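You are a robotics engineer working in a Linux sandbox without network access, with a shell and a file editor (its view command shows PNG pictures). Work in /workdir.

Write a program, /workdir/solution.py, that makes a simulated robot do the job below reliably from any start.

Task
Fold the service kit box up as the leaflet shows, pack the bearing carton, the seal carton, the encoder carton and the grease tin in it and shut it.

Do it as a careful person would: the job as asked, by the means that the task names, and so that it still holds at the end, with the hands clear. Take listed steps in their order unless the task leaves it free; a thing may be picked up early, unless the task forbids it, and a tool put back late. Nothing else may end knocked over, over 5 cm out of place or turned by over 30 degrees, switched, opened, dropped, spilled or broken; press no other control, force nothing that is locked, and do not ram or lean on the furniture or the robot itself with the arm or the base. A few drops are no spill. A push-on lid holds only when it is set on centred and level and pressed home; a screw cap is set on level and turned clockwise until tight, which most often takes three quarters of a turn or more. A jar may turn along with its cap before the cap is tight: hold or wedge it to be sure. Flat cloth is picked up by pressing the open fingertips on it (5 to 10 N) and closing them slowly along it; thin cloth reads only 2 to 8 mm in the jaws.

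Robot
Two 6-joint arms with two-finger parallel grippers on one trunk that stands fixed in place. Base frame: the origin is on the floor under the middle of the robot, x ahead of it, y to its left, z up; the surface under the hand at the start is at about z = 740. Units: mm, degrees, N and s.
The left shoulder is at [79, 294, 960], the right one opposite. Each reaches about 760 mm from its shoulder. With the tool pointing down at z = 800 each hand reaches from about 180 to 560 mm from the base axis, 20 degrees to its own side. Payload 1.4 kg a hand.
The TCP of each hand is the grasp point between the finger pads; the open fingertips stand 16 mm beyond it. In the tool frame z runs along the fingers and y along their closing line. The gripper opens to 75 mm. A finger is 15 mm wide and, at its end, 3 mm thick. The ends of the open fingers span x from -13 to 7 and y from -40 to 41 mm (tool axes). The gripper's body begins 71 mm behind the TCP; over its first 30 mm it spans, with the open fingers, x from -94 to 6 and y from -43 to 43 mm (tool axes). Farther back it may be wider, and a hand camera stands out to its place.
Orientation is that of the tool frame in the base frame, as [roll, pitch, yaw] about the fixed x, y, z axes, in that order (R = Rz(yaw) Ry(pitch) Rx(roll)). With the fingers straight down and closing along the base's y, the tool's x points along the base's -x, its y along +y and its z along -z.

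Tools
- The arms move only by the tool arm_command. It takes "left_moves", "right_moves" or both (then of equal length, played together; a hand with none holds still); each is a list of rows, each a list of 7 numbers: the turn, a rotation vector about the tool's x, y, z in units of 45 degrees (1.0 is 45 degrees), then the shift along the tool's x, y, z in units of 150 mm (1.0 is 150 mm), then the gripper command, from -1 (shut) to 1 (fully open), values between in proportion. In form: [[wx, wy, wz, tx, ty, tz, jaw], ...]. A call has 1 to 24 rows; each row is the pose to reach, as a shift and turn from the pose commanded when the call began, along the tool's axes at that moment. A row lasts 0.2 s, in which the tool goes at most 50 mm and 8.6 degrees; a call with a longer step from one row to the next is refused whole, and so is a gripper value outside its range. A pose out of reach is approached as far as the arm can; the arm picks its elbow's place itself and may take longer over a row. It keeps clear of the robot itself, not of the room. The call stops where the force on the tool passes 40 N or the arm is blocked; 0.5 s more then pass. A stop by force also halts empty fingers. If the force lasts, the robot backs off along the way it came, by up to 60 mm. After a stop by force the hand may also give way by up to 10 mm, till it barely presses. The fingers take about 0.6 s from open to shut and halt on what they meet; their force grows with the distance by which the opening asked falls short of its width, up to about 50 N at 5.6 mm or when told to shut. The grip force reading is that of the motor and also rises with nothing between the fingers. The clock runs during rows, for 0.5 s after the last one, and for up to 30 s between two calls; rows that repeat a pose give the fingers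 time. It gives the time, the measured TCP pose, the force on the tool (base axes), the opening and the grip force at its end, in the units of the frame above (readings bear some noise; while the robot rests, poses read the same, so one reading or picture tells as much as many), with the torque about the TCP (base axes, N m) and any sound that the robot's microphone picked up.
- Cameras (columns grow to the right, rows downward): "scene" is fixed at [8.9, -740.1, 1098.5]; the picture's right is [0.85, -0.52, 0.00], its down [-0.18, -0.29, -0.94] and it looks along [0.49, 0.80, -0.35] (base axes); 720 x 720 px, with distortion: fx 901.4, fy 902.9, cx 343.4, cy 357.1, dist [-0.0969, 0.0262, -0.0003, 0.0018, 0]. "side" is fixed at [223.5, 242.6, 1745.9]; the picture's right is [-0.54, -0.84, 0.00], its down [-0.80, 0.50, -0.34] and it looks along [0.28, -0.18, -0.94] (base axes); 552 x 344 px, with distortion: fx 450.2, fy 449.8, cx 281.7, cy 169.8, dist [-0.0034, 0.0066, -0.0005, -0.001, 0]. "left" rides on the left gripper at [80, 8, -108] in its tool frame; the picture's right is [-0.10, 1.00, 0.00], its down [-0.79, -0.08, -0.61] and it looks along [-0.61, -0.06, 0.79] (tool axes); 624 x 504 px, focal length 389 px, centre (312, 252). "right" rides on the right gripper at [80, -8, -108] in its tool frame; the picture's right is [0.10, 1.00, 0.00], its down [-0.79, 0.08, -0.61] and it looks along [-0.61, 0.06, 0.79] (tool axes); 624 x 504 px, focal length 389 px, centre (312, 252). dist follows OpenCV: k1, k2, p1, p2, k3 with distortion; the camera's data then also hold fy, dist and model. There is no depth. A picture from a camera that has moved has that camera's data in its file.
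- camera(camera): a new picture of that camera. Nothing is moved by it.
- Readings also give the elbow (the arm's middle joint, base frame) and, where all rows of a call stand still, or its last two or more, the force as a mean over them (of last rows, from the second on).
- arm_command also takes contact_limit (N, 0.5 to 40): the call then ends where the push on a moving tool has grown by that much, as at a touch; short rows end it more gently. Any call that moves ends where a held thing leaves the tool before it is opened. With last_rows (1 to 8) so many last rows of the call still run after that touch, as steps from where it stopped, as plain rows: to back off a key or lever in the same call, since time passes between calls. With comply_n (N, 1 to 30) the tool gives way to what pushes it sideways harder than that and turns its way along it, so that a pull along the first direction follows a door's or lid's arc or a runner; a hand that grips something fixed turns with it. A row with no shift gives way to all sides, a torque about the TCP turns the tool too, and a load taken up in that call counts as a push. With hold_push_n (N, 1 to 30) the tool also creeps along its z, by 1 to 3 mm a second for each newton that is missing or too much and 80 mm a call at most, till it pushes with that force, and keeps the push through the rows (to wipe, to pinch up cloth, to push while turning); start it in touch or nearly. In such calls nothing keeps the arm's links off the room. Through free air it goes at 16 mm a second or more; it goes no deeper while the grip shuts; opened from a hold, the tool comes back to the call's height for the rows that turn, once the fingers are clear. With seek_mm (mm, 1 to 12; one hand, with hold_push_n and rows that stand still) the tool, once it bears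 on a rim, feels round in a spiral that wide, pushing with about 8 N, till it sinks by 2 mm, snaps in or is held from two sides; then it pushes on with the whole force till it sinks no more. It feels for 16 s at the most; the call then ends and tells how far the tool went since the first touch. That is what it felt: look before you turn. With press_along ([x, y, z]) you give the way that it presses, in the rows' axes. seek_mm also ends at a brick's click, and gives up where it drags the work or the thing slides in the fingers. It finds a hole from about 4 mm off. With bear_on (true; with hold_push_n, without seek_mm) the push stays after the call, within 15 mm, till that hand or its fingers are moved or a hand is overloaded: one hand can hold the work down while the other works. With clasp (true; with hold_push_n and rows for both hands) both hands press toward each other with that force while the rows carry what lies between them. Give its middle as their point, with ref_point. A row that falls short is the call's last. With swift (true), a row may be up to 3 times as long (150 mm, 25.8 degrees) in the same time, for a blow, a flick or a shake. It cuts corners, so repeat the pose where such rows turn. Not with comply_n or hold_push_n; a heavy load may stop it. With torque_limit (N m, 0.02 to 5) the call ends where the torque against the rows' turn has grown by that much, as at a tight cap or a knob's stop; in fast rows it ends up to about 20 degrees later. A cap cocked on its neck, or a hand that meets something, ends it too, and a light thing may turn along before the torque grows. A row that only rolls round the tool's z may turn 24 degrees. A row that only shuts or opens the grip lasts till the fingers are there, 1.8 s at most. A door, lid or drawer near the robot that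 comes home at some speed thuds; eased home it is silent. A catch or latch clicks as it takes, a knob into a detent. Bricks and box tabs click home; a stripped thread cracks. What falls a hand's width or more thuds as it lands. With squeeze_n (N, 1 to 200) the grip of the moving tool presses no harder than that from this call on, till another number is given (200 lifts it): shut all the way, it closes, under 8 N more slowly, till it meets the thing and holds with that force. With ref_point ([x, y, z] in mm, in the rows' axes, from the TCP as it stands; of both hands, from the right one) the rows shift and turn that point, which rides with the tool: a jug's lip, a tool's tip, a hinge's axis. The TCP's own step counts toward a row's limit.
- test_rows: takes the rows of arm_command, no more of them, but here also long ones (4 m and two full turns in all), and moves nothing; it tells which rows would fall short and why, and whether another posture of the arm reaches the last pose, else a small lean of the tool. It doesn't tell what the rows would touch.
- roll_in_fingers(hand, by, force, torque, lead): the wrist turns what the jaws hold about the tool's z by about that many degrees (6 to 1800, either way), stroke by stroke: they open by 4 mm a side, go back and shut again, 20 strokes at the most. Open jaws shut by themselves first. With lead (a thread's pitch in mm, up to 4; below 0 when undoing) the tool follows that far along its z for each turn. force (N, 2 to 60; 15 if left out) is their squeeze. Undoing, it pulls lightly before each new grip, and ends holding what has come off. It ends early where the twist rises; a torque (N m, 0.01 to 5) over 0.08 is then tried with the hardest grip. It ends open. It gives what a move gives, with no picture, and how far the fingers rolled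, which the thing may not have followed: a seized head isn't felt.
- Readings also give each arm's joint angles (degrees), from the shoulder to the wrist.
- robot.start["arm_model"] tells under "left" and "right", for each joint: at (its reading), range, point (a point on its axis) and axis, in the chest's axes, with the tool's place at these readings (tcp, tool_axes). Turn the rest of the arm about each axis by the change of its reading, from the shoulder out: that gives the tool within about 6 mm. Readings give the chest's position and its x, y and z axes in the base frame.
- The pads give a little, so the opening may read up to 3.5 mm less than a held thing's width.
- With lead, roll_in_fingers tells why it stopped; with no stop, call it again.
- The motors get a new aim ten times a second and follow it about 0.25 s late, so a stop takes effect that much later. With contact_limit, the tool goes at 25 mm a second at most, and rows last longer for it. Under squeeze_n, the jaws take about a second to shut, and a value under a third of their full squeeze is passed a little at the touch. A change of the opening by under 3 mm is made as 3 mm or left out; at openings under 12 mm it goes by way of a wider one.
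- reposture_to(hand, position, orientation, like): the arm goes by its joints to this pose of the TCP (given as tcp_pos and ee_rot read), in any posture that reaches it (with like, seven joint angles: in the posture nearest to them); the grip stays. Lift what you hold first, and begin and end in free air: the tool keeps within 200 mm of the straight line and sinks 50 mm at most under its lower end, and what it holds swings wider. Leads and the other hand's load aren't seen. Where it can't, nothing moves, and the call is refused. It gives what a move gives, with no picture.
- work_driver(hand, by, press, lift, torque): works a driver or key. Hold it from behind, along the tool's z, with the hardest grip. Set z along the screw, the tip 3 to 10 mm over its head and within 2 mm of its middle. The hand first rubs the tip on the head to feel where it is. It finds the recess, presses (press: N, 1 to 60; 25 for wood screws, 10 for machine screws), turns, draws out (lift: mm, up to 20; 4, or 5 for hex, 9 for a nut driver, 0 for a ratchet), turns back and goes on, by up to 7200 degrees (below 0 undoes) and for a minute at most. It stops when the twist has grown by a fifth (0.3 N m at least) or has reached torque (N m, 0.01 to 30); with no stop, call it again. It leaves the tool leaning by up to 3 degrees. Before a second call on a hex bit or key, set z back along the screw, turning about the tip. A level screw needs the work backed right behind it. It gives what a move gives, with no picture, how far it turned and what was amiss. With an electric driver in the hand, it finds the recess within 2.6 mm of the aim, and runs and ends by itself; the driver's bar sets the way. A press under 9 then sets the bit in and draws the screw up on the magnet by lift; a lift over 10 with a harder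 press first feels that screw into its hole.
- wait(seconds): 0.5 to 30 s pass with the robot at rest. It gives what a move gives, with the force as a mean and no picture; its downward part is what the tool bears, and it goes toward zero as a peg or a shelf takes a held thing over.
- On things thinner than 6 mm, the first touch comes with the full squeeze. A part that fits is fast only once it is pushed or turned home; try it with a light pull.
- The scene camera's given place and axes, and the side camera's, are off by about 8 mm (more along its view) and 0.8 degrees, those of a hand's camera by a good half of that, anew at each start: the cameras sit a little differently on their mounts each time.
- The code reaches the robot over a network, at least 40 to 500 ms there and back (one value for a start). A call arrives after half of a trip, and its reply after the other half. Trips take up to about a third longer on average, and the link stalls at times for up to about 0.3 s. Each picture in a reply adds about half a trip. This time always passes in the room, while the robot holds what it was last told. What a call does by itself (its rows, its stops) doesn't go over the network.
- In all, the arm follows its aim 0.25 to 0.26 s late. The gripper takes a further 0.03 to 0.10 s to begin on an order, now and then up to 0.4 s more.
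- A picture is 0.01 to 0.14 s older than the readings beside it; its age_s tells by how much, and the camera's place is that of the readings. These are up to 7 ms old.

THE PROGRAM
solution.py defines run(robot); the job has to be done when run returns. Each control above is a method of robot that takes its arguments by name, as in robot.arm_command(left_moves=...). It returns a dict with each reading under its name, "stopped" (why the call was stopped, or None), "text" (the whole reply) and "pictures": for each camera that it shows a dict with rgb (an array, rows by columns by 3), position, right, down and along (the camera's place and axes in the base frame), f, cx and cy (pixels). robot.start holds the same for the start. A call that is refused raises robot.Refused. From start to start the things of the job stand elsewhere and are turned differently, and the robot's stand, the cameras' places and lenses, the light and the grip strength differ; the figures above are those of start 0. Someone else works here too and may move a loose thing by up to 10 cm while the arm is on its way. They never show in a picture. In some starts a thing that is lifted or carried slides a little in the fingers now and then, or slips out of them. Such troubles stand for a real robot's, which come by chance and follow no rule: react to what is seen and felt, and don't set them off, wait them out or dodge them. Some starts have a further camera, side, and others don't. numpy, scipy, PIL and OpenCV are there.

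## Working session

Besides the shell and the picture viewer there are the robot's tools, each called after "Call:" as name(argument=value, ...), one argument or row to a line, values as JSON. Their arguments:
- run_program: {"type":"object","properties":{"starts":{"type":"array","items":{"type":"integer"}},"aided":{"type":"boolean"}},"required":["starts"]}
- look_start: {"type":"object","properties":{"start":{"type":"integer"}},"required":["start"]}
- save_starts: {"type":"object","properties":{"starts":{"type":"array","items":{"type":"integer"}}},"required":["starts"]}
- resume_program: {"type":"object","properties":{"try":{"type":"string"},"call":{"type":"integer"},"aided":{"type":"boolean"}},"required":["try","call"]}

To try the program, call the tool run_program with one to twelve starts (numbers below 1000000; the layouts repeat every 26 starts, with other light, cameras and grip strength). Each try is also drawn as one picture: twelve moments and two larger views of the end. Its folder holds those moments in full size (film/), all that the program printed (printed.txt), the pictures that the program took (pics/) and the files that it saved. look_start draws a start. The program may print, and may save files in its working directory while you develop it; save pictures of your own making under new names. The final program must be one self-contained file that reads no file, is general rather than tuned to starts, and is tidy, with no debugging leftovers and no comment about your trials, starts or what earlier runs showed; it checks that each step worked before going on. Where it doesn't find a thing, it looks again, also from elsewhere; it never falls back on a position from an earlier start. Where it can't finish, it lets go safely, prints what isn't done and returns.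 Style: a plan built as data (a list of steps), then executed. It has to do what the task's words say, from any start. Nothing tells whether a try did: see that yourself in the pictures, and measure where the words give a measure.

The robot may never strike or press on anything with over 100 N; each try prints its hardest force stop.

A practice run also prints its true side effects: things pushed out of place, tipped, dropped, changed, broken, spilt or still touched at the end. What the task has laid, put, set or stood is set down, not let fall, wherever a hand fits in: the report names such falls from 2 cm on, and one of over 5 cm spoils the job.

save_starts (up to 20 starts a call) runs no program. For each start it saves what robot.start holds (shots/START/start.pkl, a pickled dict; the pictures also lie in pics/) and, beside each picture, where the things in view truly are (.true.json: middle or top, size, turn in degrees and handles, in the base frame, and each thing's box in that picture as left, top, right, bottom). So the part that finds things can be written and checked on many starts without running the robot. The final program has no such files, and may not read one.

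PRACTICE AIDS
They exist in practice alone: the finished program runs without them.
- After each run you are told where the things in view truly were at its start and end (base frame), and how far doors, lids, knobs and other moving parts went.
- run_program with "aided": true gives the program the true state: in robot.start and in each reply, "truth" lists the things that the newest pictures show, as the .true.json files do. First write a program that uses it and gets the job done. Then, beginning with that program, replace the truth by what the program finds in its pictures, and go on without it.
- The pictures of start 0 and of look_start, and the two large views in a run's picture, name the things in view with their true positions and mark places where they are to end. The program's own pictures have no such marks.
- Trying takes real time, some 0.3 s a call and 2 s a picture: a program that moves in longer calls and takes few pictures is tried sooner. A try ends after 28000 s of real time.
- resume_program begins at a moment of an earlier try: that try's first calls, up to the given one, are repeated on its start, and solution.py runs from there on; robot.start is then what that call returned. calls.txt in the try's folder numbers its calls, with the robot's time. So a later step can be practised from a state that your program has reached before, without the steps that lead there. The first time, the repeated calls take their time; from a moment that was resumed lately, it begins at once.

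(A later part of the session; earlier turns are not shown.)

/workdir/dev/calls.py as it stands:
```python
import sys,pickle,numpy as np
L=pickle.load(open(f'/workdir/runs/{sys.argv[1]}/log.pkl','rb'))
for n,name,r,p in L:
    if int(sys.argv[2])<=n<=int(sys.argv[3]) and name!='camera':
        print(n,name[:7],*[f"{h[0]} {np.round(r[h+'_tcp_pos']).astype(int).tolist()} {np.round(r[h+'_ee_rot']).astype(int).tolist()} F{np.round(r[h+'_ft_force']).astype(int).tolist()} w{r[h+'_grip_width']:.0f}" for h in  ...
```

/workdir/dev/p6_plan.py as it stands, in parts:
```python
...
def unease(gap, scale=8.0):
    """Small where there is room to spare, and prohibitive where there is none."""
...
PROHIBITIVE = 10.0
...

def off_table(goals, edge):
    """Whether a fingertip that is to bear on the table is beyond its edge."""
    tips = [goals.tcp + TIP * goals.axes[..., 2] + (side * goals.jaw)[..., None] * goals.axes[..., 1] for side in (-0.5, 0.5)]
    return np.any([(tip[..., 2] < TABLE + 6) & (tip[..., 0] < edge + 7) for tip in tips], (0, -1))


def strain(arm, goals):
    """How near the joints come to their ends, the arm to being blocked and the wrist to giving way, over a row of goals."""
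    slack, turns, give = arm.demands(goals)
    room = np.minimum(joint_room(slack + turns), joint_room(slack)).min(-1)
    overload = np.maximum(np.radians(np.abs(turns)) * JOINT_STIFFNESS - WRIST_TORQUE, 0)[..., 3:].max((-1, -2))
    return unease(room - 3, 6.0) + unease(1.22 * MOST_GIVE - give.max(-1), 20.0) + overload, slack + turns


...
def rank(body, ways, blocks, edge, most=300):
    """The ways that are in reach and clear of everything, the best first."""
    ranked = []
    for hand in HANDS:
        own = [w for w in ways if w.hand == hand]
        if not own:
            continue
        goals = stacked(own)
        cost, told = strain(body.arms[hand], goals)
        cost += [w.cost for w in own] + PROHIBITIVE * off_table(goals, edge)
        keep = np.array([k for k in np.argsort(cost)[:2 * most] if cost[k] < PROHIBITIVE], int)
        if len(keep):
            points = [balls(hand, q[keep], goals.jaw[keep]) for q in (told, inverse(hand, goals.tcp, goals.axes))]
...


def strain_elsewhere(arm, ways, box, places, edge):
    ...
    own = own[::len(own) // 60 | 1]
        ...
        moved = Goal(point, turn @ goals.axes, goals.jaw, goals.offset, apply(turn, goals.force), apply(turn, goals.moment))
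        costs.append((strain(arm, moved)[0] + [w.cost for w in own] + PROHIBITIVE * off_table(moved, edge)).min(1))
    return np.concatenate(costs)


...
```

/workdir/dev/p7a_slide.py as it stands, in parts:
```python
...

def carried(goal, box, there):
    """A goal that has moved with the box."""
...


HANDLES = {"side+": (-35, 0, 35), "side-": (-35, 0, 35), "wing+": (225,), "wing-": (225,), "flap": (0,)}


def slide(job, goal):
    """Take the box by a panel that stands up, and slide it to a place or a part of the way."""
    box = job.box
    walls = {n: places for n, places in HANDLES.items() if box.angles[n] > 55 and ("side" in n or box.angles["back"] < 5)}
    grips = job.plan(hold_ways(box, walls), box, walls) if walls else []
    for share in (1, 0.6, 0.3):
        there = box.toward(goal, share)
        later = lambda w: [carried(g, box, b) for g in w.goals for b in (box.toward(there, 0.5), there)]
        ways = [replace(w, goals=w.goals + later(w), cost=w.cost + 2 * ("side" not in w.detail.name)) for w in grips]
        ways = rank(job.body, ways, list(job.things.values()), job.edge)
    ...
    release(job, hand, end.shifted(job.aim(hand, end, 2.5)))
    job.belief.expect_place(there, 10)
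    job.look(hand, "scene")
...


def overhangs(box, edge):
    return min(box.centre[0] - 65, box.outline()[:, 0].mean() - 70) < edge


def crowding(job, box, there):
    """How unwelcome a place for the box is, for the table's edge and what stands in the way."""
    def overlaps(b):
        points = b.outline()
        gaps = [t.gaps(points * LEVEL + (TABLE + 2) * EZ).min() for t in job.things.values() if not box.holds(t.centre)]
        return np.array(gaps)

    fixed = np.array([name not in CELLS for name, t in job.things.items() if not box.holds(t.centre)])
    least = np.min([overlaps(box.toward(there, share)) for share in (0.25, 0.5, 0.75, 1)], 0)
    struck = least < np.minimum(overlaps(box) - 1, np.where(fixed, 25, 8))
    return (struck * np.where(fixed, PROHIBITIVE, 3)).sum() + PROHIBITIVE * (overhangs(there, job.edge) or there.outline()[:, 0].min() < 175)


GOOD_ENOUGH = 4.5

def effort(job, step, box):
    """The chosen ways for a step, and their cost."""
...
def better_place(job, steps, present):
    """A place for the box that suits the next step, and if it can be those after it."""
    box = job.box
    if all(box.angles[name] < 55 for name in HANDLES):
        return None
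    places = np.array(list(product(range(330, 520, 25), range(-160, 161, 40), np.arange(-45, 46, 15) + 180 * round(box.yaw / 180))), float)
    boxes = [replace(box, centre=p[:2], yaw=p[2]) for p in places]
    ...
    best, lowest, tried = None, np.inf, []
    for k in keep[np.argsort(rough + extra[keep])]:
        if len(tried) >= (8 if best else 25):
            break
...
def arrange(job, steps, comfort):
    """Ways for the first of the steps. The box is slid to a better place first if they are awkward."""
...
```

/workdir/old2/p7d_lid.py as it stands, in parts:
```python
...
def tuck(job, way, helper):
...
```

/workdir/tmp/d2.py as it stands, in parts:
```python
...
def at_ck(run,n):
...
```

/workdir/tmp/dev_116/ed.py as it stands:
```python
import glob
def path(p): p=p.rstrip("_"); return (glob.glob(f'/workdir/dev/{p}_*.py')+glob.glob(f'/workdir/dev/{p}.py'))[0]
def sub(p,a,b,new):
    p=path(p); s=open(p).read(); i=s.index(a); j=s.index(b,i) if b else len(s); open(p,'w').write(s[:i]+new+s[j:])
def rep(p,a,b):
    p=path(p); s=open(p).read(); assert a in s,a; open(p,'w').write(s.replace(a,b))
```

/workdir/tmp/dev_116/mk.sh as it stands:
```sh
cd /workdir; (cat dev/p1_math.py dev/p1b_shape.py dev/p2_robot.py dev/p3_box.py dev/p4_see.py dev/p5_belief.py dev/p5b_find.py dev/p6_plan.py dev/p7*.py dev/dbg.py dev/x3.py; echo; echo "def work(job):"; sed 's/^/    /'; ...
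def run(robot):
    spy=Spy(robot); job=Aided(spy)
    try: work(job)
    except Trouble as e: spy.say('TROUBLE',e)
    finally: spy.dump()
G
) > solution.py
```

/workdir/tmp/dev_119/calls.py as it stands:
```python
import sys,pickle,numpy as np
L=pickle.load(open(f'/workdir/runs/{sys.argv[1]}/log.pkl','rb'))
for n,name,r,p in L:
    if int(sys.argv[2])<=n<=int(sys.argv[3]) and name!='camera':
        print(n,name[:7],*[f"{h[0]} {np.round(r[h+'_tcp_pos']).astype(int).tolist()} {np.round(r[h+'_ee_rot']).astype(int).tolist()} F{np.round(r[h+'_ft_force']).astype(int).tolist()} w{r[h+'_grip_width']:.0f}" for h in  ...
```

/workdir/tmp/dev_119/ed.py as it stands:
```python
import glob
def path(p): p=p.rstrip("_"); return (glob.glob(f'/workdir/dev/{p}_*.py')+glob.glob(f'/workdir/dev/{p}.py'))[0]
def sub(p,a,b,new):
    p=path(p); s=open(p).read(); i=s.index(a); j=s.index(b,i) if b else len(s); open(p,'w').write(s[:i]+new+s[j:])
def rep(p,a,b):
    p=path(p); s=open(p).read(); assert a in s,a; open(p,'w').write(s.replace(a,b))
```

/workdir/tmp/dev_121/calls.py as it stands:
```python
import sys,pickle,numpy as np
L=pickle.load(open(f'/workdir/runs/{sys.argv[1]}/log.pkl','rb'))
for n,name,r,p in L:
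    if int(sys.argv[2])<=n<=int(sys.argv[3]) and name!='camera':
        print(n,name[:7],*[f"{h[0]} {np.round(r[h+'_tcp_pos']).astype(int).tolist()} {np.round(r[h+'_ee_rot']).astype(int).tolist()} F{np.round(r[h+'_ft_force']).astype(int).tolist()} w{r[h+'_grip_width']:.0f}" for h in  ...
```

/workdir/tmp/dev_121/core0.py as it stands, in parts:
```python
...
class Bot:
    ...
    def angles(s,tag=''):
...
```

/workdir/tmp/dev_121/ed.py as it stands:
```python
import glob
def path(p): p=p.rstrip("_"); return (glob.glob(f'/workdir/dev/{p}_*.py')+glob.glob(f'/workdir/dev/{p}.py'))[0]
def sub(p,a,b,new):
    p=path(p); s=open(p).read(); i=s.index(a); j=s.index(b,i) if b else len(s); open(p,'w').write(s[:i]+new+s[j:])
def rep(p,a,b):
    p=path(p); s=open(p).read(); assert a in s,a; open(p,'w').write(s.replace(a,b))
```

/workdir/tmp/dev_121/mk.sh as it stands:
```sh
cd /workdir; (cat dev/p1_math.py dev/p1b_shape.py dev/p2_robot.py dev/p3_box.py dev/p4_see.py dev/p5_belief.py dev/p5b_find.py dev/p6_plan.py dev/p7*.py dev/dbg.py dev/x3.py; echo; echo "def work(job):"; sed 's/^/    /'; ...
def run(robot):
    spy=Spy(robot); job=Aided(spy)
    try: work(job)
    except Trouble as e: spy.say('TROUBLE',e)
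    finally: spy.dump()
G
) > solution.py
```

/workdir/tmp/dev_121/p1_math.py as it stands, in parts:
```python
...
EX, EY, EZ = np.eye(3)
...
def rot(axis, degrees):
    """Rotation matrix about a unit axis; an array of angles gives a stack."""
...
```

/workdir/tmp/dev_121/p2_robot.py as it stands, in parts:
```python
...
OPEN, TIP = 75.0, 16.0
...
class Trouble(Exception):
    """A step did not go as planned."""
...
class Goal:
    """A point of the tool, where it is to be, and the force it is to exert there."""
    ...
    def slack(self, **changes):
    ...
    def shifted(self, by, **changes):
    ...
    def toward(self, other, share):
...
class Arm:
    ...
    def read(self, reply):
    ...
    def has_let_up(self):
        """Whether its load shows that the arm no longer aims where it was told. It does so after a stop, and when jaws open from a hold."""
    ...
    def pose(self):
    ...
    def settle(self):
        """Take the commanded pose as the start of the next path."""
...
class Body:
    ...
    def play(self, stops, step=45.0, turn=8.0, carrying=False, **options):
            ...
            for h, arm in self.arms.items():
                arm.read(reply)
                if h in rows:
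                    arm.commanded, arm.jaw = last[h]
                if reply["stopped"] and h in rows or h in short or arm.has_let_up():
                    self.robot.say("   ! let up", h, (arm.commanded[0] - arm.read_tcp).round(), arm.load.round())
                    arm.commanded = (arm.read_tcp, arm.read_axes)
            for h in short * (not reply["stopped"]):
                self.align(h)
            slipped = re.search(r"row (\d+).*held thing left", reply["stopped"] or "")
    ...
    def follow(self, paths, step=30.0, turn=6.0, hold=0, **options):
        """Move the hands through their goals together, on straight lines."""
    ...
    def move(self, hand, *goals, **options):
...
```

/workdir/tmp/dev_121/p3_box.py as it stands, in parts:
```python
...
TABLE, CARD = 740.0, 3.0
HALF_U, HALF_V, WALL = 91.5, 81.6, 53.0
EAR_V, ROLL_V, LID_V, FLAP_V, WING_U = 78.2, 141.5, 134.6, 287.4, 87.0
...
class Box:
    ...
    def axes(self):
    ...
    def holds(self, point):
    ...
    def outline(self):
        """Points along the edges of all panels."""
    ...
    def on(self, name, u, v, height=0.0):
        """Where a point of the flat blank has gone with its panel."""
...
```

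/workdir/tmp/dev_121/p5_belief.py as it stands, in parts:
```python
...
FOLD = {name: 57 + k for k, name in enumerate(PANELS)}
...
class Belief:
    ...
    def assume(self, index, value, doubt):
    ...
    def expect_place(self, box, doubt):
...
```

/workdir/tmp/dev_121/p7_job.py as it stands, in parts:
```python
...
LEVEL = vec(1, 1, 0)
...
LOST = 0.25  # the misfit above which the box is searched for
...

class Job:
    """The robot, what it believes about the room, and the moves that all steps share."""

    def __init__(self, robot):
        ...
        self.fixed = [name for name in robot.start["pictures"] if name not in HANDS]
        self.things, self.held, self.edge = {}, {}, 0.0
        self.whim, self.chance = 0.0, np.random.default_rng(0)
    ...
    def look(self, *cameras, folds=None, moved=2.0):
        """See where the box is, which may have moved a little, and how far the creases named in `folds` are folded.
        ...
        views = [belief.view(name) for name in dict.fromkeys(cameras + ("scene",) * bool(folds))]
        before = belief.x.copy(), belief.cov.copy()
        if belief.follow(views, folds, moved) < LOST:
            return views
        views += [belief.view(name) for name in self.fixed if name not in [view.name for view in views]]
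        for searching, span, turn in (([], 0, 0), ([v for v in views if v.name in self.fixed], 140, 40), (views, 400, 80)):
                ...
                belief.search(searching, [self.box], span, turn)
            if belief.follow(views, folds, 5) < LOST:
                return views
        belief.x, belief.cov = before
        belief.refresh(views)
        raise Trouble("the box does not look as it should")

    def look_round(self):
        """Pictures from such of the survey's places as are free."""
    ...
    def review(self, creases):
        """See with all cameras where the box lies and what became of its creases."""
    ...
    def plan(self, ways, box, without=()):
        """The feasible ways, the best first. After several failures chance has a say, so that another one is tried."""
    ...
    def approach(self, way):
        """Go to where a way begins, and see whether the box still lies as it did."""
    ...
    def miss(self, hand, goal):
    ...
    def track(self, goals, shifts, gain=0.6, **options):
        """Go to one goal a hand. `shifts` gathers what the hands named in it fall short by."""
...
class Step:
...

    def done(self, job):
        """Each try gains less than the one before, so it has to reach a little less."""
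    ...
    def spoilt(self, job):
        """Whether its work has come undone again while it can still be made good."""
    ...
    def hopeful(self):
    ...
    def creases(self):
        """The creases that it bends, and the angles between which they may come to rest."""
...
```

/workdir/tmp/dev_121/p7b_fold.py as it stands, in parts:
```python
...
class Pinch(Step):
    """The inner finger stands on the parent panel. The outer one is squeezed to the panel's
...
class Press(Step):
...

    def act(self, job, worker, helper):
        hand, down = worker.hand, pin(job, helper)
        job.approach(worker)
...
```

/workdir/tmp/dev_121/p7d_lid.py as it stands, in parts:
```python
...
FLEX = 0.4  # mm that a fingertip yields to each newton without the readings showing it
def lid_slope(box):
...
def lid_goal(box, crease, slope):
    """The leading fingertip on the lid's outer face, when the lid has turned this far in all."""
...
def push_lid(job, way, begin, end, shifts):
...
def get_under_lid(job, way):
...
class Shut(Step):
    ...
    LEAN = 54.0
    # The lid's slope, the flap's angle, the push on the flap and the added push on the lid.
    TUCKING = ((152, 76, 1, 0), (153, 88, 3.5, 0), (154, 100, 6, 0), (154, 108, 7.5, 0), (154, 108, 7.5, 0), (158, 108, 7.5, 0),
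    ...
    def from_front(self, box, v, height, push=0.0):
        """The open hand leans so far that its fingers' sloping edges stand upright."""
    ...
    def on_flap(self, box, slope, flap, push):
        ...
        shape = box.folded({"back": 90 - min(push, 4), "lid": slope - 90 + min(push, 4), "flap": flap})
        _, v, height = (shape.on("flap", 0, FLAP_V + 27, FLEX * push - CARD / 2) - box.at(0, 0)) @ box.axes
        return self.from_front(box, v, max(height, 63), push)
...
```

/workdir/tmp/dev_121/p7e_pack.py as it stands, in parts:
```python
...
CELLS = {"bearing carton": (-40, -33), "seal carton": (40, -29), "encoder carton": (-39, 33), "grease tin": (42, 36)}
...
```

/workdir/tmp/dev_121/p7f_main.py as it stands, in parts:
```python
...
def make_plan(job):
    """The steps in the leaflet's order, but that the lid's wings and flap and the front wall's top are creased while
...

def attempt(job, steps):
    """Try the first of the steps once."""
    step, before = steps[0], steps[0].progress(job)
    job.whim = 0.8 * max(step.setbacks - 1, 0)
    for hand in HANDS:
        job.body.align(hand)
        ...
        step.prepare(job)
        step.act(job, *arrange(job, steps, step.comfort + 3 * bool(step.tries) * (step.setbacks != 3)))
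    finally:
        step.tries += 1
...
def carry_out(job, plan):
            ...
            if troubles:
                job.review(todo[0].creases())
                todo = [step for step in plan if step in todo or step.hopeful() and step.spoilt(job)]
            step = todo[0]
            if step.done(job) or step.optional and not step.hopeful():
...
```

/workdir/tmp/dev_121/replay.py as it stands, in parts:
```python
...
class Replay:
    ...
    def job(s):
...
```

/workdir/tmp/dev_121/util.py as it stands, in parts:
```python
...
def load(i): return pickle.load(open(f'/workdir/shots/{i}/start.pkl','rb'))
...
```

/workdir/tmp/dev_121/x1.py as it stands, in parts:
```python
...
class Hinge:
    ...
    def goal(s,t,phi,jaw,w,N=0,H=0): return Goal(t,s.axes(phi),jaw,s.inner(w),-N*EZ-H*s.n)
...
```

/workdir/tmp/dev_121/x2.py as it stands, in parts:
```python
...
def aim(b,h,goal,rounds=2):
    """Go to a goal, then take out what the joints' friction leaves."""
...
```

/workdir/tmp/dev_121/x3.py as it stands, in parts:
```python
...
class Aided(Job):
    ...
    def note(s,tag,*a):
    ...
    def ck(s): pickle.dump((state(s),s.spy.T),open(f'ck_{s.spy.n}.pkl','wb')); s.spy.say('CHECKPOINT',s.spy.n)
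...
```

```bash
cd /workdir; grep -A14 " tuck 152" runs/121_start18/trace.txt | cut -c1-260 | sed -E 's/ (lfe|rfe|lbe|rbe|wt|iw|fw|ls|rs|s-|s\+|fe-|fe\+|be-|be\+|fr|to|in|llw|rlw)=[0-9]+(\([-+0-9]+\))?//g; s/array//g; s/[()]//g; s/\.([],])/\1/g; s/, +/,/g'; sed -n 405,425p runs/121_start7/trace.txt | cut -c1-160
```

```text
966   tuck 152 76 [[-1,-3,-6],[0,1,2]] [[ 1,-2,1],[2,0,1]] l=64 lf=67 bw=90 @438,-6,0
967   tuck 153 88 [[-1,-3,-5],[ 1,-0,2]] [[ 0,-2,1],[-0,1,1]] l=67 lf=82 bw=89 @438,-6,0
968   tuck 154 100 [[-2,-5,-8],[ 2,-0,2]] [[-0,-5,3],[-0,3,2]] l=73 lf=92 bw=85 @438,-5,0
969   tuck 154 108 [[ 0,-3,-5],[ 3,-1,2]] [[ 3,-7,1],[-1,4,2]] l=73 lf=106 bw=86 @438,-4,0
970   tuck 154 108 [[ 4,-3,2],[ 3,-1,2]] [[-1,-5,1],[-1,5,3]] l=73 lf=109 bw=86 @438,-4,0
971   tuck 158 108 [[ 3,-5,-0],[ 2,-2,-1]] [[ 0,-3,1],[-3,5,5]] l=73 lf=112 bw=86 @438,-4,0
972   tuck 162 107 [[ 4,-6,-0],[ 1,-2,-2]] [[ 0,-2,2],[-1,6,5]] l=75 lf=116 bw=86 @439,-5,1
973   tuck 166 104 [[ 2,-3,0],[ 1,-2,1]] [[-1,-5,-1],[-3,5,5]] l=80 lf=112 bw=87 @439,-6,1
974   tuck 168 103 [[ 1,-1,2],[ 1,-2,2]] [[-3,-2,-1],[-3,6,8]] l=83 lf=108 bw=87 @439,-6,1
975   tuck 171 96 [[-0,-1,2],[-0,-3,0]] [[-4,0,0],[-3,6,9]] l=83 lf=106 bw=87 @440,-6,1
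981 look rl ba,li [[-6,3,0],[-1,2,0]] [51,2,97,0,187,0] box 435,-6,1 d-7,3,0.1 ba=88 li=94 w-=93 w+=94 fl=86  t=2078/3674/11.9
981 CHECKPOINT 981
981 LEFT []
917 look l  [[0, 0, 0]] [(0, 0)] box 510,10,149 d(-2,-2,0.4) s-=89 s+=90 fe-=90 fe+=90 be-=91 be+=89 fr=90 to=73(+7) in=106(-8) ba=33(-3) li=-0(+4) w-=93 w+=89 
922   gripped 45.5 46.0 [363. 254. 751.] [ 0.  -0.2  0.1]
925 look l  [[0, 0, 0]] [(46, 0)] box 510,10,149 d(-2,-2,0.3) s-=89 s+=90 fe-=90 fe+=90 be-=91 be+=89 fr=90 to=73(+7) in=106(-8) ba=32 li=-0(+3) w-=93 w+=89 fl=
928   set 45.5 [-4.  3.  9.] [ 0.7 -0.1  9.9]
931 look l  [[1, 1, -1]] [(49, 9)] box 511,10,149 d(-1,-2,-0.7) s-=89 s+=90 fe-=90 fe+=90 be-=91 be+=89 fr=90 to=73(+7) in=106(-8) ba=32 li=-0(+3) w-=93 w+=89 f
931   at [-39.  33.  10.]
931 CHECKPOINT 931
937 == pack grease tin [('left', [270, 0, np.float64(46.0)], 0.0), ('left', [90, 0], 2.6)]
939 look l  [[0, 0, 0]] [(0, 0)] box 511,10,149 d(-1,-2,-0.7) s-=89 s+=90 fe-=90 fe+=90 be-=91 be+=89 fr=90 to=73(+7) in=106(-8) ba=33(-3) li=-0(+3) w-=93 w+=89
944   gripped 44.8 46.0 [452. 322. 749.] [1.7 0.1 0.1]
946    ! stopped in row 1 (left hand): the held thing left the tool; the commanded pose is now the measured one
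946    ! let up left [   7. -321.   10.] [ 2. -0. -0.]
946 TROUBLE pack grease tin Trouble('the left arm was stopped on its way')
957 look ssr  [[-1, 1, 2]] [(332, 0), (608, 2), (153, 5)] box 511,12,149 d(-1,0,-0.8) s-=89 s+=90 fe-=90 fe+=90 be-=91 be+=89 fr=90 to=73(+7) in=106(-8) ba=32 w
963 == pack grease tin [('left', [270, 0, np.float64(46.0)], 0.0), ('left', [90, 0], 2.6)]
966 look l  [[0, 0, 0]] [(0, 0)] box 511,12,149 d(-1,0,-0.8) s-=89 s+=90 fe-=90 fe+=90 be-=91 be+=89 fr=90 to=73(+7) in=106(-8) ba=33 w-=93 w+=89 fl=68  t=1719/
971   gripped 45.0 46.0 [450. 324. 749.] [ 1.  -0.2  0. ]
974 look l  [[-3, -1, 0]] [(109, 0)] box 508,14,149 d(-4,2,-0.7) s-=89 s+=90 fe-=90 fe+=90 be-=91 be+=89 fr=90 to=73(+7) in=106(-8) ba=32 li=-0 w-=93 w+=89 fl=6
977   set 45.0 [-4.  3.  5.] [-4.2  3.4  5.1]
980 look l  [[-1, -1, 0]] [(105, 0)] box 506,13,149 d(-5,1,0.2) s-=89 s+=88 fe-=90 fe+=90 be-=91 be+=89 fr=90 to=73(+7) in=106(-8) ba=32 li=-0 w-=93 w+=89 fl=68
980   at [47. 34.  9.]
```

```bash
cd /workdir; python3 - <<'E'
import glob,re
for f in sorted(glob.glob('runs/12[01]_start*/trace.txt')+glob.glob('runs/11[6-9]_start*/trace.txt')):
    L=open(f).read().split('\n'); step=''
    stops={l.split()[0] for l in L if '! stopped' in l}
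    for i,l in enumerate(L):
        if ' == ' in l: step=' '.join(l.split()[2:4])
        if 'let up' in l and l.split()[0] not in stops: print(f.split('/')[1],step,l[:80])
E
```

```text
121_start18 fold wing- 647    ! let up left [ 29.  23. -31.] [ 5. -3. 11.]
121_start23 shut lid 996    ! let up left [ 1.  7. 64.] [ 1. -0.  2.]
121_start23 shut lid 1190    ! let up left [ 25. -15.  72.] [-4.  2. -1.]
121_start23 shut lid 1299    ! let up left [ 7.  1. 74.] [-4.  3.  2.]
121_start23 shut lid 1414    ! let up left [18. -3. 81.] [-9.  2. -0.]
121_start23 shut lid 1508    ! let up left [27.  2. 84.] [ 1.  0. -0.]
121_start25 pinch top 43    ! let up right [-24. -10. -24.] [-6. -0. 11.]
121_start6 fold wing+ 725    ! let up right [ 31. -20. -28.] [ 5.  2. 10.]
121_start7 fold wing+ 735    ! let up right [ 30. -22. -27.] [ 4.  1. 10.]
```

```bash
cd /workdir; python3 dev/calls.py 121_start23 985 1000 left | cut -c1-200; grep -n "^99[0-9] \|^98[0-9] " runs/121_start23/trace.txt | cut -c1-140; python3 - <<'E'
import pickle
L=pickle.load(open('/workdir/runs/121_start23/log.pkl','rb'))
for n,name,r,_ in L:
    if n==996: print(r['text'])
E
```

```text
985 arm_com l [472, -22, 833] [-135, 8, -176] F[-3, 2, 10] w74 
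986 arm_com l [473, -26, 833] [-136, 8, -176] F[-4, 3, 12] w74 
987 arm_com l [472, -27, 833] [-136, 7, -177] F[-3, 3, 11] w74 
988 arm_com l [472, -27, 833] [-136, 7, -176] F[-2, 4, 14] w74 
989 arm_com l [473, -27, 833] [-136, 7, -176] F[3, 2, 11] w74 
990 arm_com l [473, -26, 833] [-136, 7, -176] F[-1, 5, 14] w74 
991 arm_com l [473, -26, 832] [-136, 7, -176] F[-2, 7, 17] w74 
992 arm_com l [473, -26, 832] [-136, 7, -176] F[-4, 9, 17] w74 
993 arm_com l [474, -27, 832] [-137, 6, -176] F[-6, 9, 19] w74 
994 arm_com l [474, -27, 831] [-137, 6, -176] F[-4, 9, 22] w74 
995 arm_com l [475, -27, 831] [-138, 6, -176] F[-9, 10, 23] w74 
996 arm_com l [469, -10, 833] [-144, 8, -176] F[1, 0, 2] w74 
997 arm_com l [469, -10, 832] [-144, 8, -176] F[1, -1, 4] w74 
998 arm_com l [336, 321, 1024] [176, 1, -175] F[6, -2, 2] w75 
999 arm_com l [336, 321, 1024] [176, 1, -175] F[0, 0, 0] w75 
1000 arm_com l [336, 322, 1024] [176, 1, -175] F[0, 0, 0] w75 
439:981   slope 144 [  0.  10. -23.] [-5.  2. 10.] l=76 lfe=90 bw=86 rlw=92 ls=89 rbe=89 llw=89 lf=52 lbe=89 fw=90 wt=78 iw=101 rs=89 rfe=90
440:982   slope 150 [ -1.  10. -23.] [-4.  2. 11.] l=86 lfe=90 bw=88 rlw=92 ls=89 rbe=90 llw=89 lf=52 lbe=90 fw=90 wt=78 iw=101 rs=89 rfe=90
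441:984 look r ba,li [[-4, 5, -1]] [(128, 6), (246, 0)] box 463,-90,-1 d(-6,-9,-0.3) s-=90 s+=90 fe-=90 fe+=90 be-=90(-3) be+=90(-4) fr=90 t
442:984 CHECKPOINT 984
443:986   tuck 152 76 [array([ 1., -2., -0.]), array([  0.,  11., -24.])] [array([ 2., -1., -2.]), array([-4.,  3., 12.])] l=84 lfe=90 bw=90
444:987   tuck 153 88 [array([ 1., -0., -2.]), array([  1.,  12., -25.])] [array([ 3., -3., -0.]), array([-3.,  3., 11.])] l=84 lfe=90 bw=90
445:988   tuck 154 100 [array([ 2.,  4., -2.]), array([  1.,  11., -26.])] [array([ 5., -8., -1.]), array([-2.,  4., 14.])] l=84 lfe=90 bw=9
446:989   tuck 154 108 [array([ 2.,  6., -2.]), array([  0.,  11., -27.])] [array([ -2., -11.,   3.]), array([ 3.,  2., 11.])] l=84 lfe=90 b
447:990   tuck 154 108 [array([ 1.,  5., -2.]), array([ -0.,  10., -26.])] [array([ -1., -14.,   5.]), array([-1.,  5., 14.])] l=85 lfe=90 b
448:991   tuck 158 108 [array([ 1.,  4., -2.]), array([ -1.,   8., -29.])] [array([ -3., -14.,   6.]), array([-2.,  7., 17.])] l=85 lfe=90 b
449:992   tuck 162 107 [array([ 1.,  3., -1.]), array([ -1.,   7., -33.])] [array([ -3., -16.,   8.]), array([-4.,  9., 17.])] l=85 lfe=90 b
450:993   tuck 166 104 [array([ 0.,  2., -2.]), array([ -1.,   6., -37.])] [array([-10., -10.,   6.]), array([-6.,  9., 19.])] l=84 lfe=90 b
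451:994   tuck 168 103 [array([ 0.,  1., -2.]), array([ -2.,   6., -38.])] [array([ -5., -12.,   5.]), array([-4.,  9., 22.])] l=84 lfe=90 b
452:995   tuck 171 96 [array([-0., -2., -1.]), array([ -3.,   5., -40.])] [array([ -3., -10.,   6.]), array([-9., 10., 23.])] l=84 lfe=90 bw
453:995 TROUBLE shut lid Trouble('the flap did not go in')
454:996    ! let up left [ 1.  7. 64.] [ 1. -0.  2.]
time: 1823.3
left_tcp_pos: [468.9, -10.3, 832.7]
left_ee_rot: [-144.1, 8.2, -175.7]
left_ft_force: [0.6, -0.1, 1.6]
left_wrist_torque: [-0.01, -0.07, -0.01]
left_grip_width: 74.4
left_finger_force: 0.1
left_joint angles: [26.4, 46.7, 0.0, 81.1, 25.8, 63.6, 34.4]
left_elbow: [249.9, 206.1, 1140.8]
right_tcp_pos: [467.9, -147.7, 827.8]
right_ee_rot: [-173.8, 57.9, -86.7]
right_ft_force: [-4.4, -3.6, 6.8]
right_wrist_torque: [-0.17, 0.23, 0.12]
right_grip_width: 75.0
right_finger_force: 0.1
right_joint angles: [5.0, 36.2, 0.0, 103.5, 26.1, 33.1, -77.2]
right_elbow: [234.9, -285.0, 1173.2]
left joints allow a turn about the tool's z of: [150.0, -80.0]
chest position: [-0.1, 0.2, 959.9]
chest axes: [[1.0, 0.0, 0.0001], [0.0, 1.0, 0.0001], [-0.0001, -0.0001, 1.0]]
```

```bash
cd /workdir; cat > tmp/e2.py <<'E'
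from ed import *
# off_table as a soft cost
sub('p6','def off_table(','def strain(','''def brink_unease(goals, edge):
    """For how near to the table's edge a fingertip comes that is to bear on the table."""
    tips = np.array([goals.tcp + TIP * goals.axes[..., 2] + (side * goals.jaw)[..., None] * goals.axes[..., 1] for side in (-0.5, 0.5)])
    return unease(np.where(tips[..., 2] < TABLE + 11, tips[..., 0] - edge - 2, 100).min((0, -1)), 7.0)


''')
rep('p6','PROHIBITIVE * off_table(goals, edge)','brink_unease(goals, edge)')
rep('p6','PROHIBITIVE * off_table(moved, edge)','brink_unease(moved, edge)')
# let-up only after a stop or an opening
rep('p2','''                arm.read(reply)
                if h in rows:
                    arm.commanded, arm.jaw = last[h]
                if reply["stopped"] and h in rows or h in short or arm.has_let_up():''','''                opened = h in rows and arm.grip > 5 and last[h][1] > arm.width + 3
                arm.read(reply)
                if h in rows:
                    arm.commanded, arm.jaw = last[h]
                if reply["stopped"] and h in rows or h in short or (reply["stopped"] or opened) and arm.has_let_up():''')
rep('p7','''            arm.commanded = (arm.read_tcp, arm.read_axes)
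            arm.settle()
            if self.held''','''            arm.goal = Goal(arm.at(), arm.pose()[1], arm.jaw)
            if self.held''')
# things ride with the box
rep('p7','''        before = belief.x.copy(), belief.cov.copy()
        if belief.follow(views, folds, moved) < LOST:
            return views
''','''        before, box = (belief.x.copy(), belief.cov.copy()), self.box
        if belief.follow(views, folds, moved) < LOST:
            self.take_along(box)
            return views
''')
rep('p7','''            if belief.follow(views, folds, 5) < LOST:
                return views
''','''            if belief.follow(views, folds, 5) < LOST:
                self.take_along(box)
                return views
''')
rep('p7','''    def look_round(self):''','''    def take_along(self, before):
        """What lay in the box has gone with it."""
        for name, thing in self.things.items():
            if before.holds(thing.centre):
                self.things[name] = carried(thing, before, self.box, "centre")

    def look_round(self):''')
rep('p7','''

class Job:''','''

def carried(item, box, there, place="point"):
    """A goal or a block that has moved with the box."""
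    turn = rot(EZ, there.yaw - box.yaw)
    return replace(item, axes=turn @ item.axes, **{place: there.at(0, 0) + turn @ (getattr(item, place) - box.at(0, 0))})


class Job:''')
rep('p7','self.things, self.held, self.edge = {}, {}, 0.0','self.things, self.held, self.bent, self.edge = {}, {}, {}, 0.0')
sub('p7a','def carried(','HANDLES =','')
sub('p7a','    job.belief.expect_place(there, 10)','def overhangs','''    box = job.box
    job.belief.expect_place(there, 10)
    job.take_along(box)
    job.look(hand, "scene")


''')
rep('p7a','''def slide(job, goal):''','''def handles(box):
    """The panels that stand up so that the box can be taken by them."""
    return {n: places for n, places in HANDLES.items() if box.angles[n] > 55 and ("side" in n or box.angles["back"] < 5)}


def slide(job, goal):''')
rep('p7a','''    box = job.box
    walls = {n: places for n, places in HANDLES.items() if box.angles[n] > 55 and ("side" in n or box.angles["back"] < 5)}
''','''    box, walls = job.box, handles(job.box)
''')
sub('p7a','def crowding(','GOOD_ENOUGH =','''def crowding(job, box, there):
    """How unwelcome a place for the box is. On its way it may nudge a thing that is to be packed, but not off the table."""
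    outlines = np.array([box.toward(there, share).outline() for share in (0, 0.25, 0.5, 0.75, 1)]) * LEVEL + (TABLE + 2) * EZ
    cost = PROHIBITIVE * (overhangs(there, job.edge) or outlines[-1, :, 0].min() < 175)
    for name, thing in job.things.items():
        gaps = thing.gaps(outlines).min(1)
        if not box.holds(thing.centre) and gaps[1:].min() < min(gaps[0] - 1, 8 if name in CELLS else 25):
            touch = box.toward(there, np.argmax(gaps[1:] < 8) / 4)
            safe = name in CELLS and carried(thing, touch, there, "centre").centre[0] > min(job.edge + 35, thing.centre[0])
            cost += 3 if safe else PROHIBITIVE
    return cost


''')
rep('p7a','''    if all(box.angles[name] < 55 for name in HANDLES):
        return None
    places = np.array(list(product(range(330, 520, 25),''','''    if not handles(box):
        return None
    places = np.array(list(product(range(330, 560, 25),''')
rep('p7a','''    for k in keep[np.argsort(rough + extra[keep])]:
        if len(tried) >= (8 if best else 25):''','''    for k in keep[np.argsort(rough + extra[keep] + job.whim * job.chance.random(len(keep)))]:
        if len(tried) >= (8 if best else 40):''')
# main loop
rep('p7f','''def attempt(job, steps):''','''def first_handle(job, plan):
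    """The two steps that most easily stand up a panel by which the blank can be slid."""
    pairs = [[next(s for s in plan if isinstance(s, kind) and s.name == name) for kind in (Pinch, Fold)] for name in HANDLES]
    cost = lambda step: 0 if step.done(job) else effort(job, step, job.box)[0] + 3 * step.setbacks + 2 * ("side" not in step.name)
    return min(pairs, key=lambda pair: sum(map(cost, pair)))


def attempt(job, steps):''')
rep('p7f','''    job.whim = 0.8 * max(step.setbacks - 1, 0)
''','''    job.whim, job.bent = 0.8 * max(step.setbacks - 1, 0), {}
''')
rep('p7f','''        step.act(job, *arrange(job, steps, step.comfort + 3 * bool(step.tries) * (step.setbacks != 3)))
''','''        ways = arrange(job, steps, step.comfort + 3 * bool(step.tries) * (step.setbacks != 3))
        job.bent = step.creases()
        step.act(job, *ways)
''')
rep('p7f','''                job.review(todo[0].creases())
                todo = [step for step in plan if step in todo or step.hopeful() and step.spoilt(job)]
''','''                job.review(job.bent)
                todo = [step for step in plan if step in todo or step.hopeful() and step.spoilt(job)]
                todo = todo if handles(job.box) else first_handle(job, plan) + todo
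''')
# shut
sub('p7d','    # The lid\'s slope, the flap\'s angle','    def done(self, job):','''    # The lid's slope, the flap's angle, the push on the flap, the slope that the lid is pushed to, and the added press on it.
    TUCKING = ((152, 76, 1, 149, 0), (153, 88, 3.5, 149, 0), (154, 100, 6, 148, 0), (154, 108, 7.5, 148.5, 0), (154, 108, 7.5, 150, 0),
               (158, 108, 7.5, 154, 0), (162, 107, 7.5, 159, 0), (166, 104, 7, 163, 1), (168, 103, 7, 165, 2), (171, 96, 4, 168, 2))

''')
rep('p7d','''        _, v, height = (shape.on("flap", 0, FLAP_V + 27, FLEX''','''        _, v, height = (shape.on("flap", 0, FLAP_V + np.interp(slope, (158, 166), (33, 27)), FLEX''')
sub('p7d','''    def act(self, job, worker, helper):
        front, rear, shifts''','','''    def tuck(self, job, worker, front, shift):
        """Bend the flap in, lower it behind the front wall, and press the lid home if it has gone in."""
        box, rear, ahead, seen = job.box, worker.hand, -job.box.axes[:, 1], lid_slope(job.box)
        shifts = {rear: shift, front: job.aim(front, self.on_flap(box, seen + 1, box.angles["flap"], 0).shifted(18 * ahead))}
        for slope, flap, push, pushed_to, press in self.TUCKING:
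            on_flap = self.on_flap(box, max(slope + (seen - 150) * np.clip((166 - slope) / 12, 0, 1), seen), flap, push)
            on_lid = lid_goal(box, worker.detail, pushed_to)
            on_lid = replace(on_lid, force=on_lid.force + 0.5 * push * ahead - press * EZ)
            job.track({front: on_flap, rear: on_lid}, shifts, 0.5, step=10)
            job.note("  tuck", slope, flap, [job.miss(h, g).round() for h, g in ((front, on_flap), (rear, on_lid))], [job.arms[h].load.round() for h in (front, rear)], job.spy.angles())
        free, home = on_flap.slack().shifted(shifts[front]), job.miss(rear, on_lid)[2] > -7
        at = lambda slope: lid_goal(box, worker.detail, slope).shifted(shifts[rear] if slope > 160 else shift)
        job.follow({front: [free, free.shifted(40 * ahead + 6 * EZ)], rear: [at(172 if home else 161)]}, step=12)
        if home:
            job.move(rear, at(180), step=12, hold=3)
        job.follow({front: [self.from_front(box, -125, 100)], rear: [at(150)]}, step=12)

    def check(self, job, *hands):
        """See whether the lid stays down, and else how it and its flap stand."""
        flap = job.box.angles["flap"]
        job.belief.assume([FOLD["flap"]], 88, 12.0)
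        job.look(*hands, folds={"back": (70, 95), "lid": (45, 95)})
        if not self.done(job):
            job.belief.assume([FOLD["flap"]], min(flap, 65), 10.0)
            job.look(*hands, folds={"flap": (45, 80)})
        return self.done(job)

    def act(self, job, worker, helper):
        front, rear, shifts = helper.hand, worker.hand, {worker.hand: np.zeros(3)}
        job.approach(helper)
        ahead, stop = -job.box.axes[:, 1], self.from_front(job.box, -HALF_V + 1, 39)
        job.move(front, stop.shifted(job.aim(front, stop.shifted(10 * ahead)) - ahead), step=8)
        job.approach(worker)
        get_under_lid(job, worker)
        push_lid(job, worker, lid_slope(job.box), 135, shifts)
        job.move(front, job.arms[front].goal.shifted(25 * ahead), self.from_front(job.box, -112, 100))
        push_lid(job, worker, 135, 150, shifts)
        job.look(front, folds={"back": (80, 95), "lid": (45, 80)})
        job.ck()
        for _ in range(4):
            self.tuck(job, worker, front, shifts[rear])
            if self.check(job, front):
                break
        job.move(rear, job.arms[rear].goal.slack().shifted(50 * EZ - 30 * ahead))
        if not self.check(job, front, rear):
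            raise Trouble("it did not stay shut")
''')
E
cd dev; PYTHONPATH=. python3 ../tmp/e2.py; cd ..; bash dev/mk.sh < tmp/full.txt; python3 -c "import solution"; cat dev/dry.py | head -60; cat tmp/d1.py
```

```text
exec(open('/workdir/dev/replay.py').read())
ROOMS=pickle.load(open('/workdir/tmp/rooms.pkl','rb'))
class Still:
    Refused=ValueError
    def __init__(s,i): s.start=util.load(i)
def dry(i):
    job=Job(Still(i)); job.note=lambda *a:None; job.ck=lambda:None
    c,y=util.box_truth(i); job.belief.x[54:57]=c[0],c[1],np.degrees(y)
    job.edge,extra=ROOMS[i]; job.things.update({k:Block(*v) for k,v in extra.items()})
    T=util.truth(i)
    for n in SIZES:
        t=T[n]; job.things[n]=Block(vec(*t.get('centre',t.get('middle'))),rot(EZ,t['yaw']),SIZES[n]/2)
    return job
def setbox(job,b):
    job.belief.x[54:57]=(*b.centre,b.yaw)
    for n,a in b.angles.items(): job.belief.x[FOLD[n]]=a
exec(open('/workdir/dev/dry.py').read())
for i in range(26):
    job=dry(i); t=time.time(); plan=make_plan(job); c,w=effort(job,Pinch("top",20,12),job.box)
    print(i,job.box.centre.round(),round(job.box.yaw),job.edge,'%.1f'%c,w and (w[0].hand,w[0].detail[0].stance),[str(s) for s in plan[:4]],'%.0fs'%(time.time()-t))
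```

```bash
cd /workdir; cat > tmp/e2.py <<'E'
from ed import *
rep('p7d','''        at = lambda slope: lid_goal(box, worker.detail, slope).shifted(shifts[rear] if slope > 160 else shift)
        job.follow({front: [free, free.shifted(40 * ahead + 6 * EZ)], rear: [at(172 if home else 161)]}, step=12)
        if home:
            job.move(rear, at(180), step=12, hold=3)
        job.follow({front: [self.from_front(box, -125, 100)], rear: [at(150)]}, step=12)
''','''        at = lambda slope, by=shifts[rear]: lid_goal(box, worker.detail, slope).shifted(by)
        job.follow({front: [free, free.shifted(40 * ahead + 6 * EZ)], rear: [at(172) if home else at(161, shift)]}, step=12)
        if home:
            job.move(rear, at(180), step=12, hold=3)
        job.follow({front: [self.from_front(box, -125, 100)], rear: [at(150, shift)]}, step=12)
''')
E
cd dev; PYTHONPATH=. python3 ../tmp/e2.py; cd ..; bash dev/mk.sh < tmp/full.txt; cat > tmp/d3.py <<'E'
exec(open('/workdir/tmp/d2.py').read().split("if __name__")[0])
for run,n in (('121_start21',701),('121_start25',656),('121_start15',717),('121_start13',646)):
    job=at_ck(run,n); t=time.process_time(); step=Pinch('wing-',35,30)
    b=better_place(job,[step],20); print(run,job.box.centre.round(),round(job.box.yaw),job.edge,'better',b and (b.centre,b.yaw,effort(job,step,b)[0],crowding(job,job.box,b)),'%.0fs'%(time.process_time()-t),flush=True)
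job=at_ck('121_start19',60); t=time.process_time(); plan=make_plan(job); print([str(s) for s in plan[:5]],[str(s) for s in first_handle(job,plan)],time.process_time()-t)
E
timeout 560 python3 tmp/d3.py
```

```text
121_start21 [479. -88.] 46 342.0 better (array([555., -80.]), np.float64(15.0), np.float64(1.8498129246112816), np.float64(0.0)) 11s
121_start25 [429. -49.] 31 282.0 better (array([505.,  40.]), np.float64(15.0), np.float64(1.4519951018845532), np.float64(0.0)) 12s
121_start15 [481.  -3.] 46 346.0 better (array([555.,   0.]), np.float64(15.0), np.float64(1.8521537413982798), np.float64(0.0)) 13s
121_start13 [371. -16.] 23 288.0 better (array([555.,  40.]), np.float64(30.0), np.float64(1.018489824308145), np.float64(0.0)) 11s
['pinch top', 'pinch side-', 'fold side-', 'pinch side+', 'fold side+'] ['pinch side-', 'fold side-'] 8.37768912
```

```bash
cd /workdir; cp -r dev tmp/dev_122
```

```text
(no output)
```

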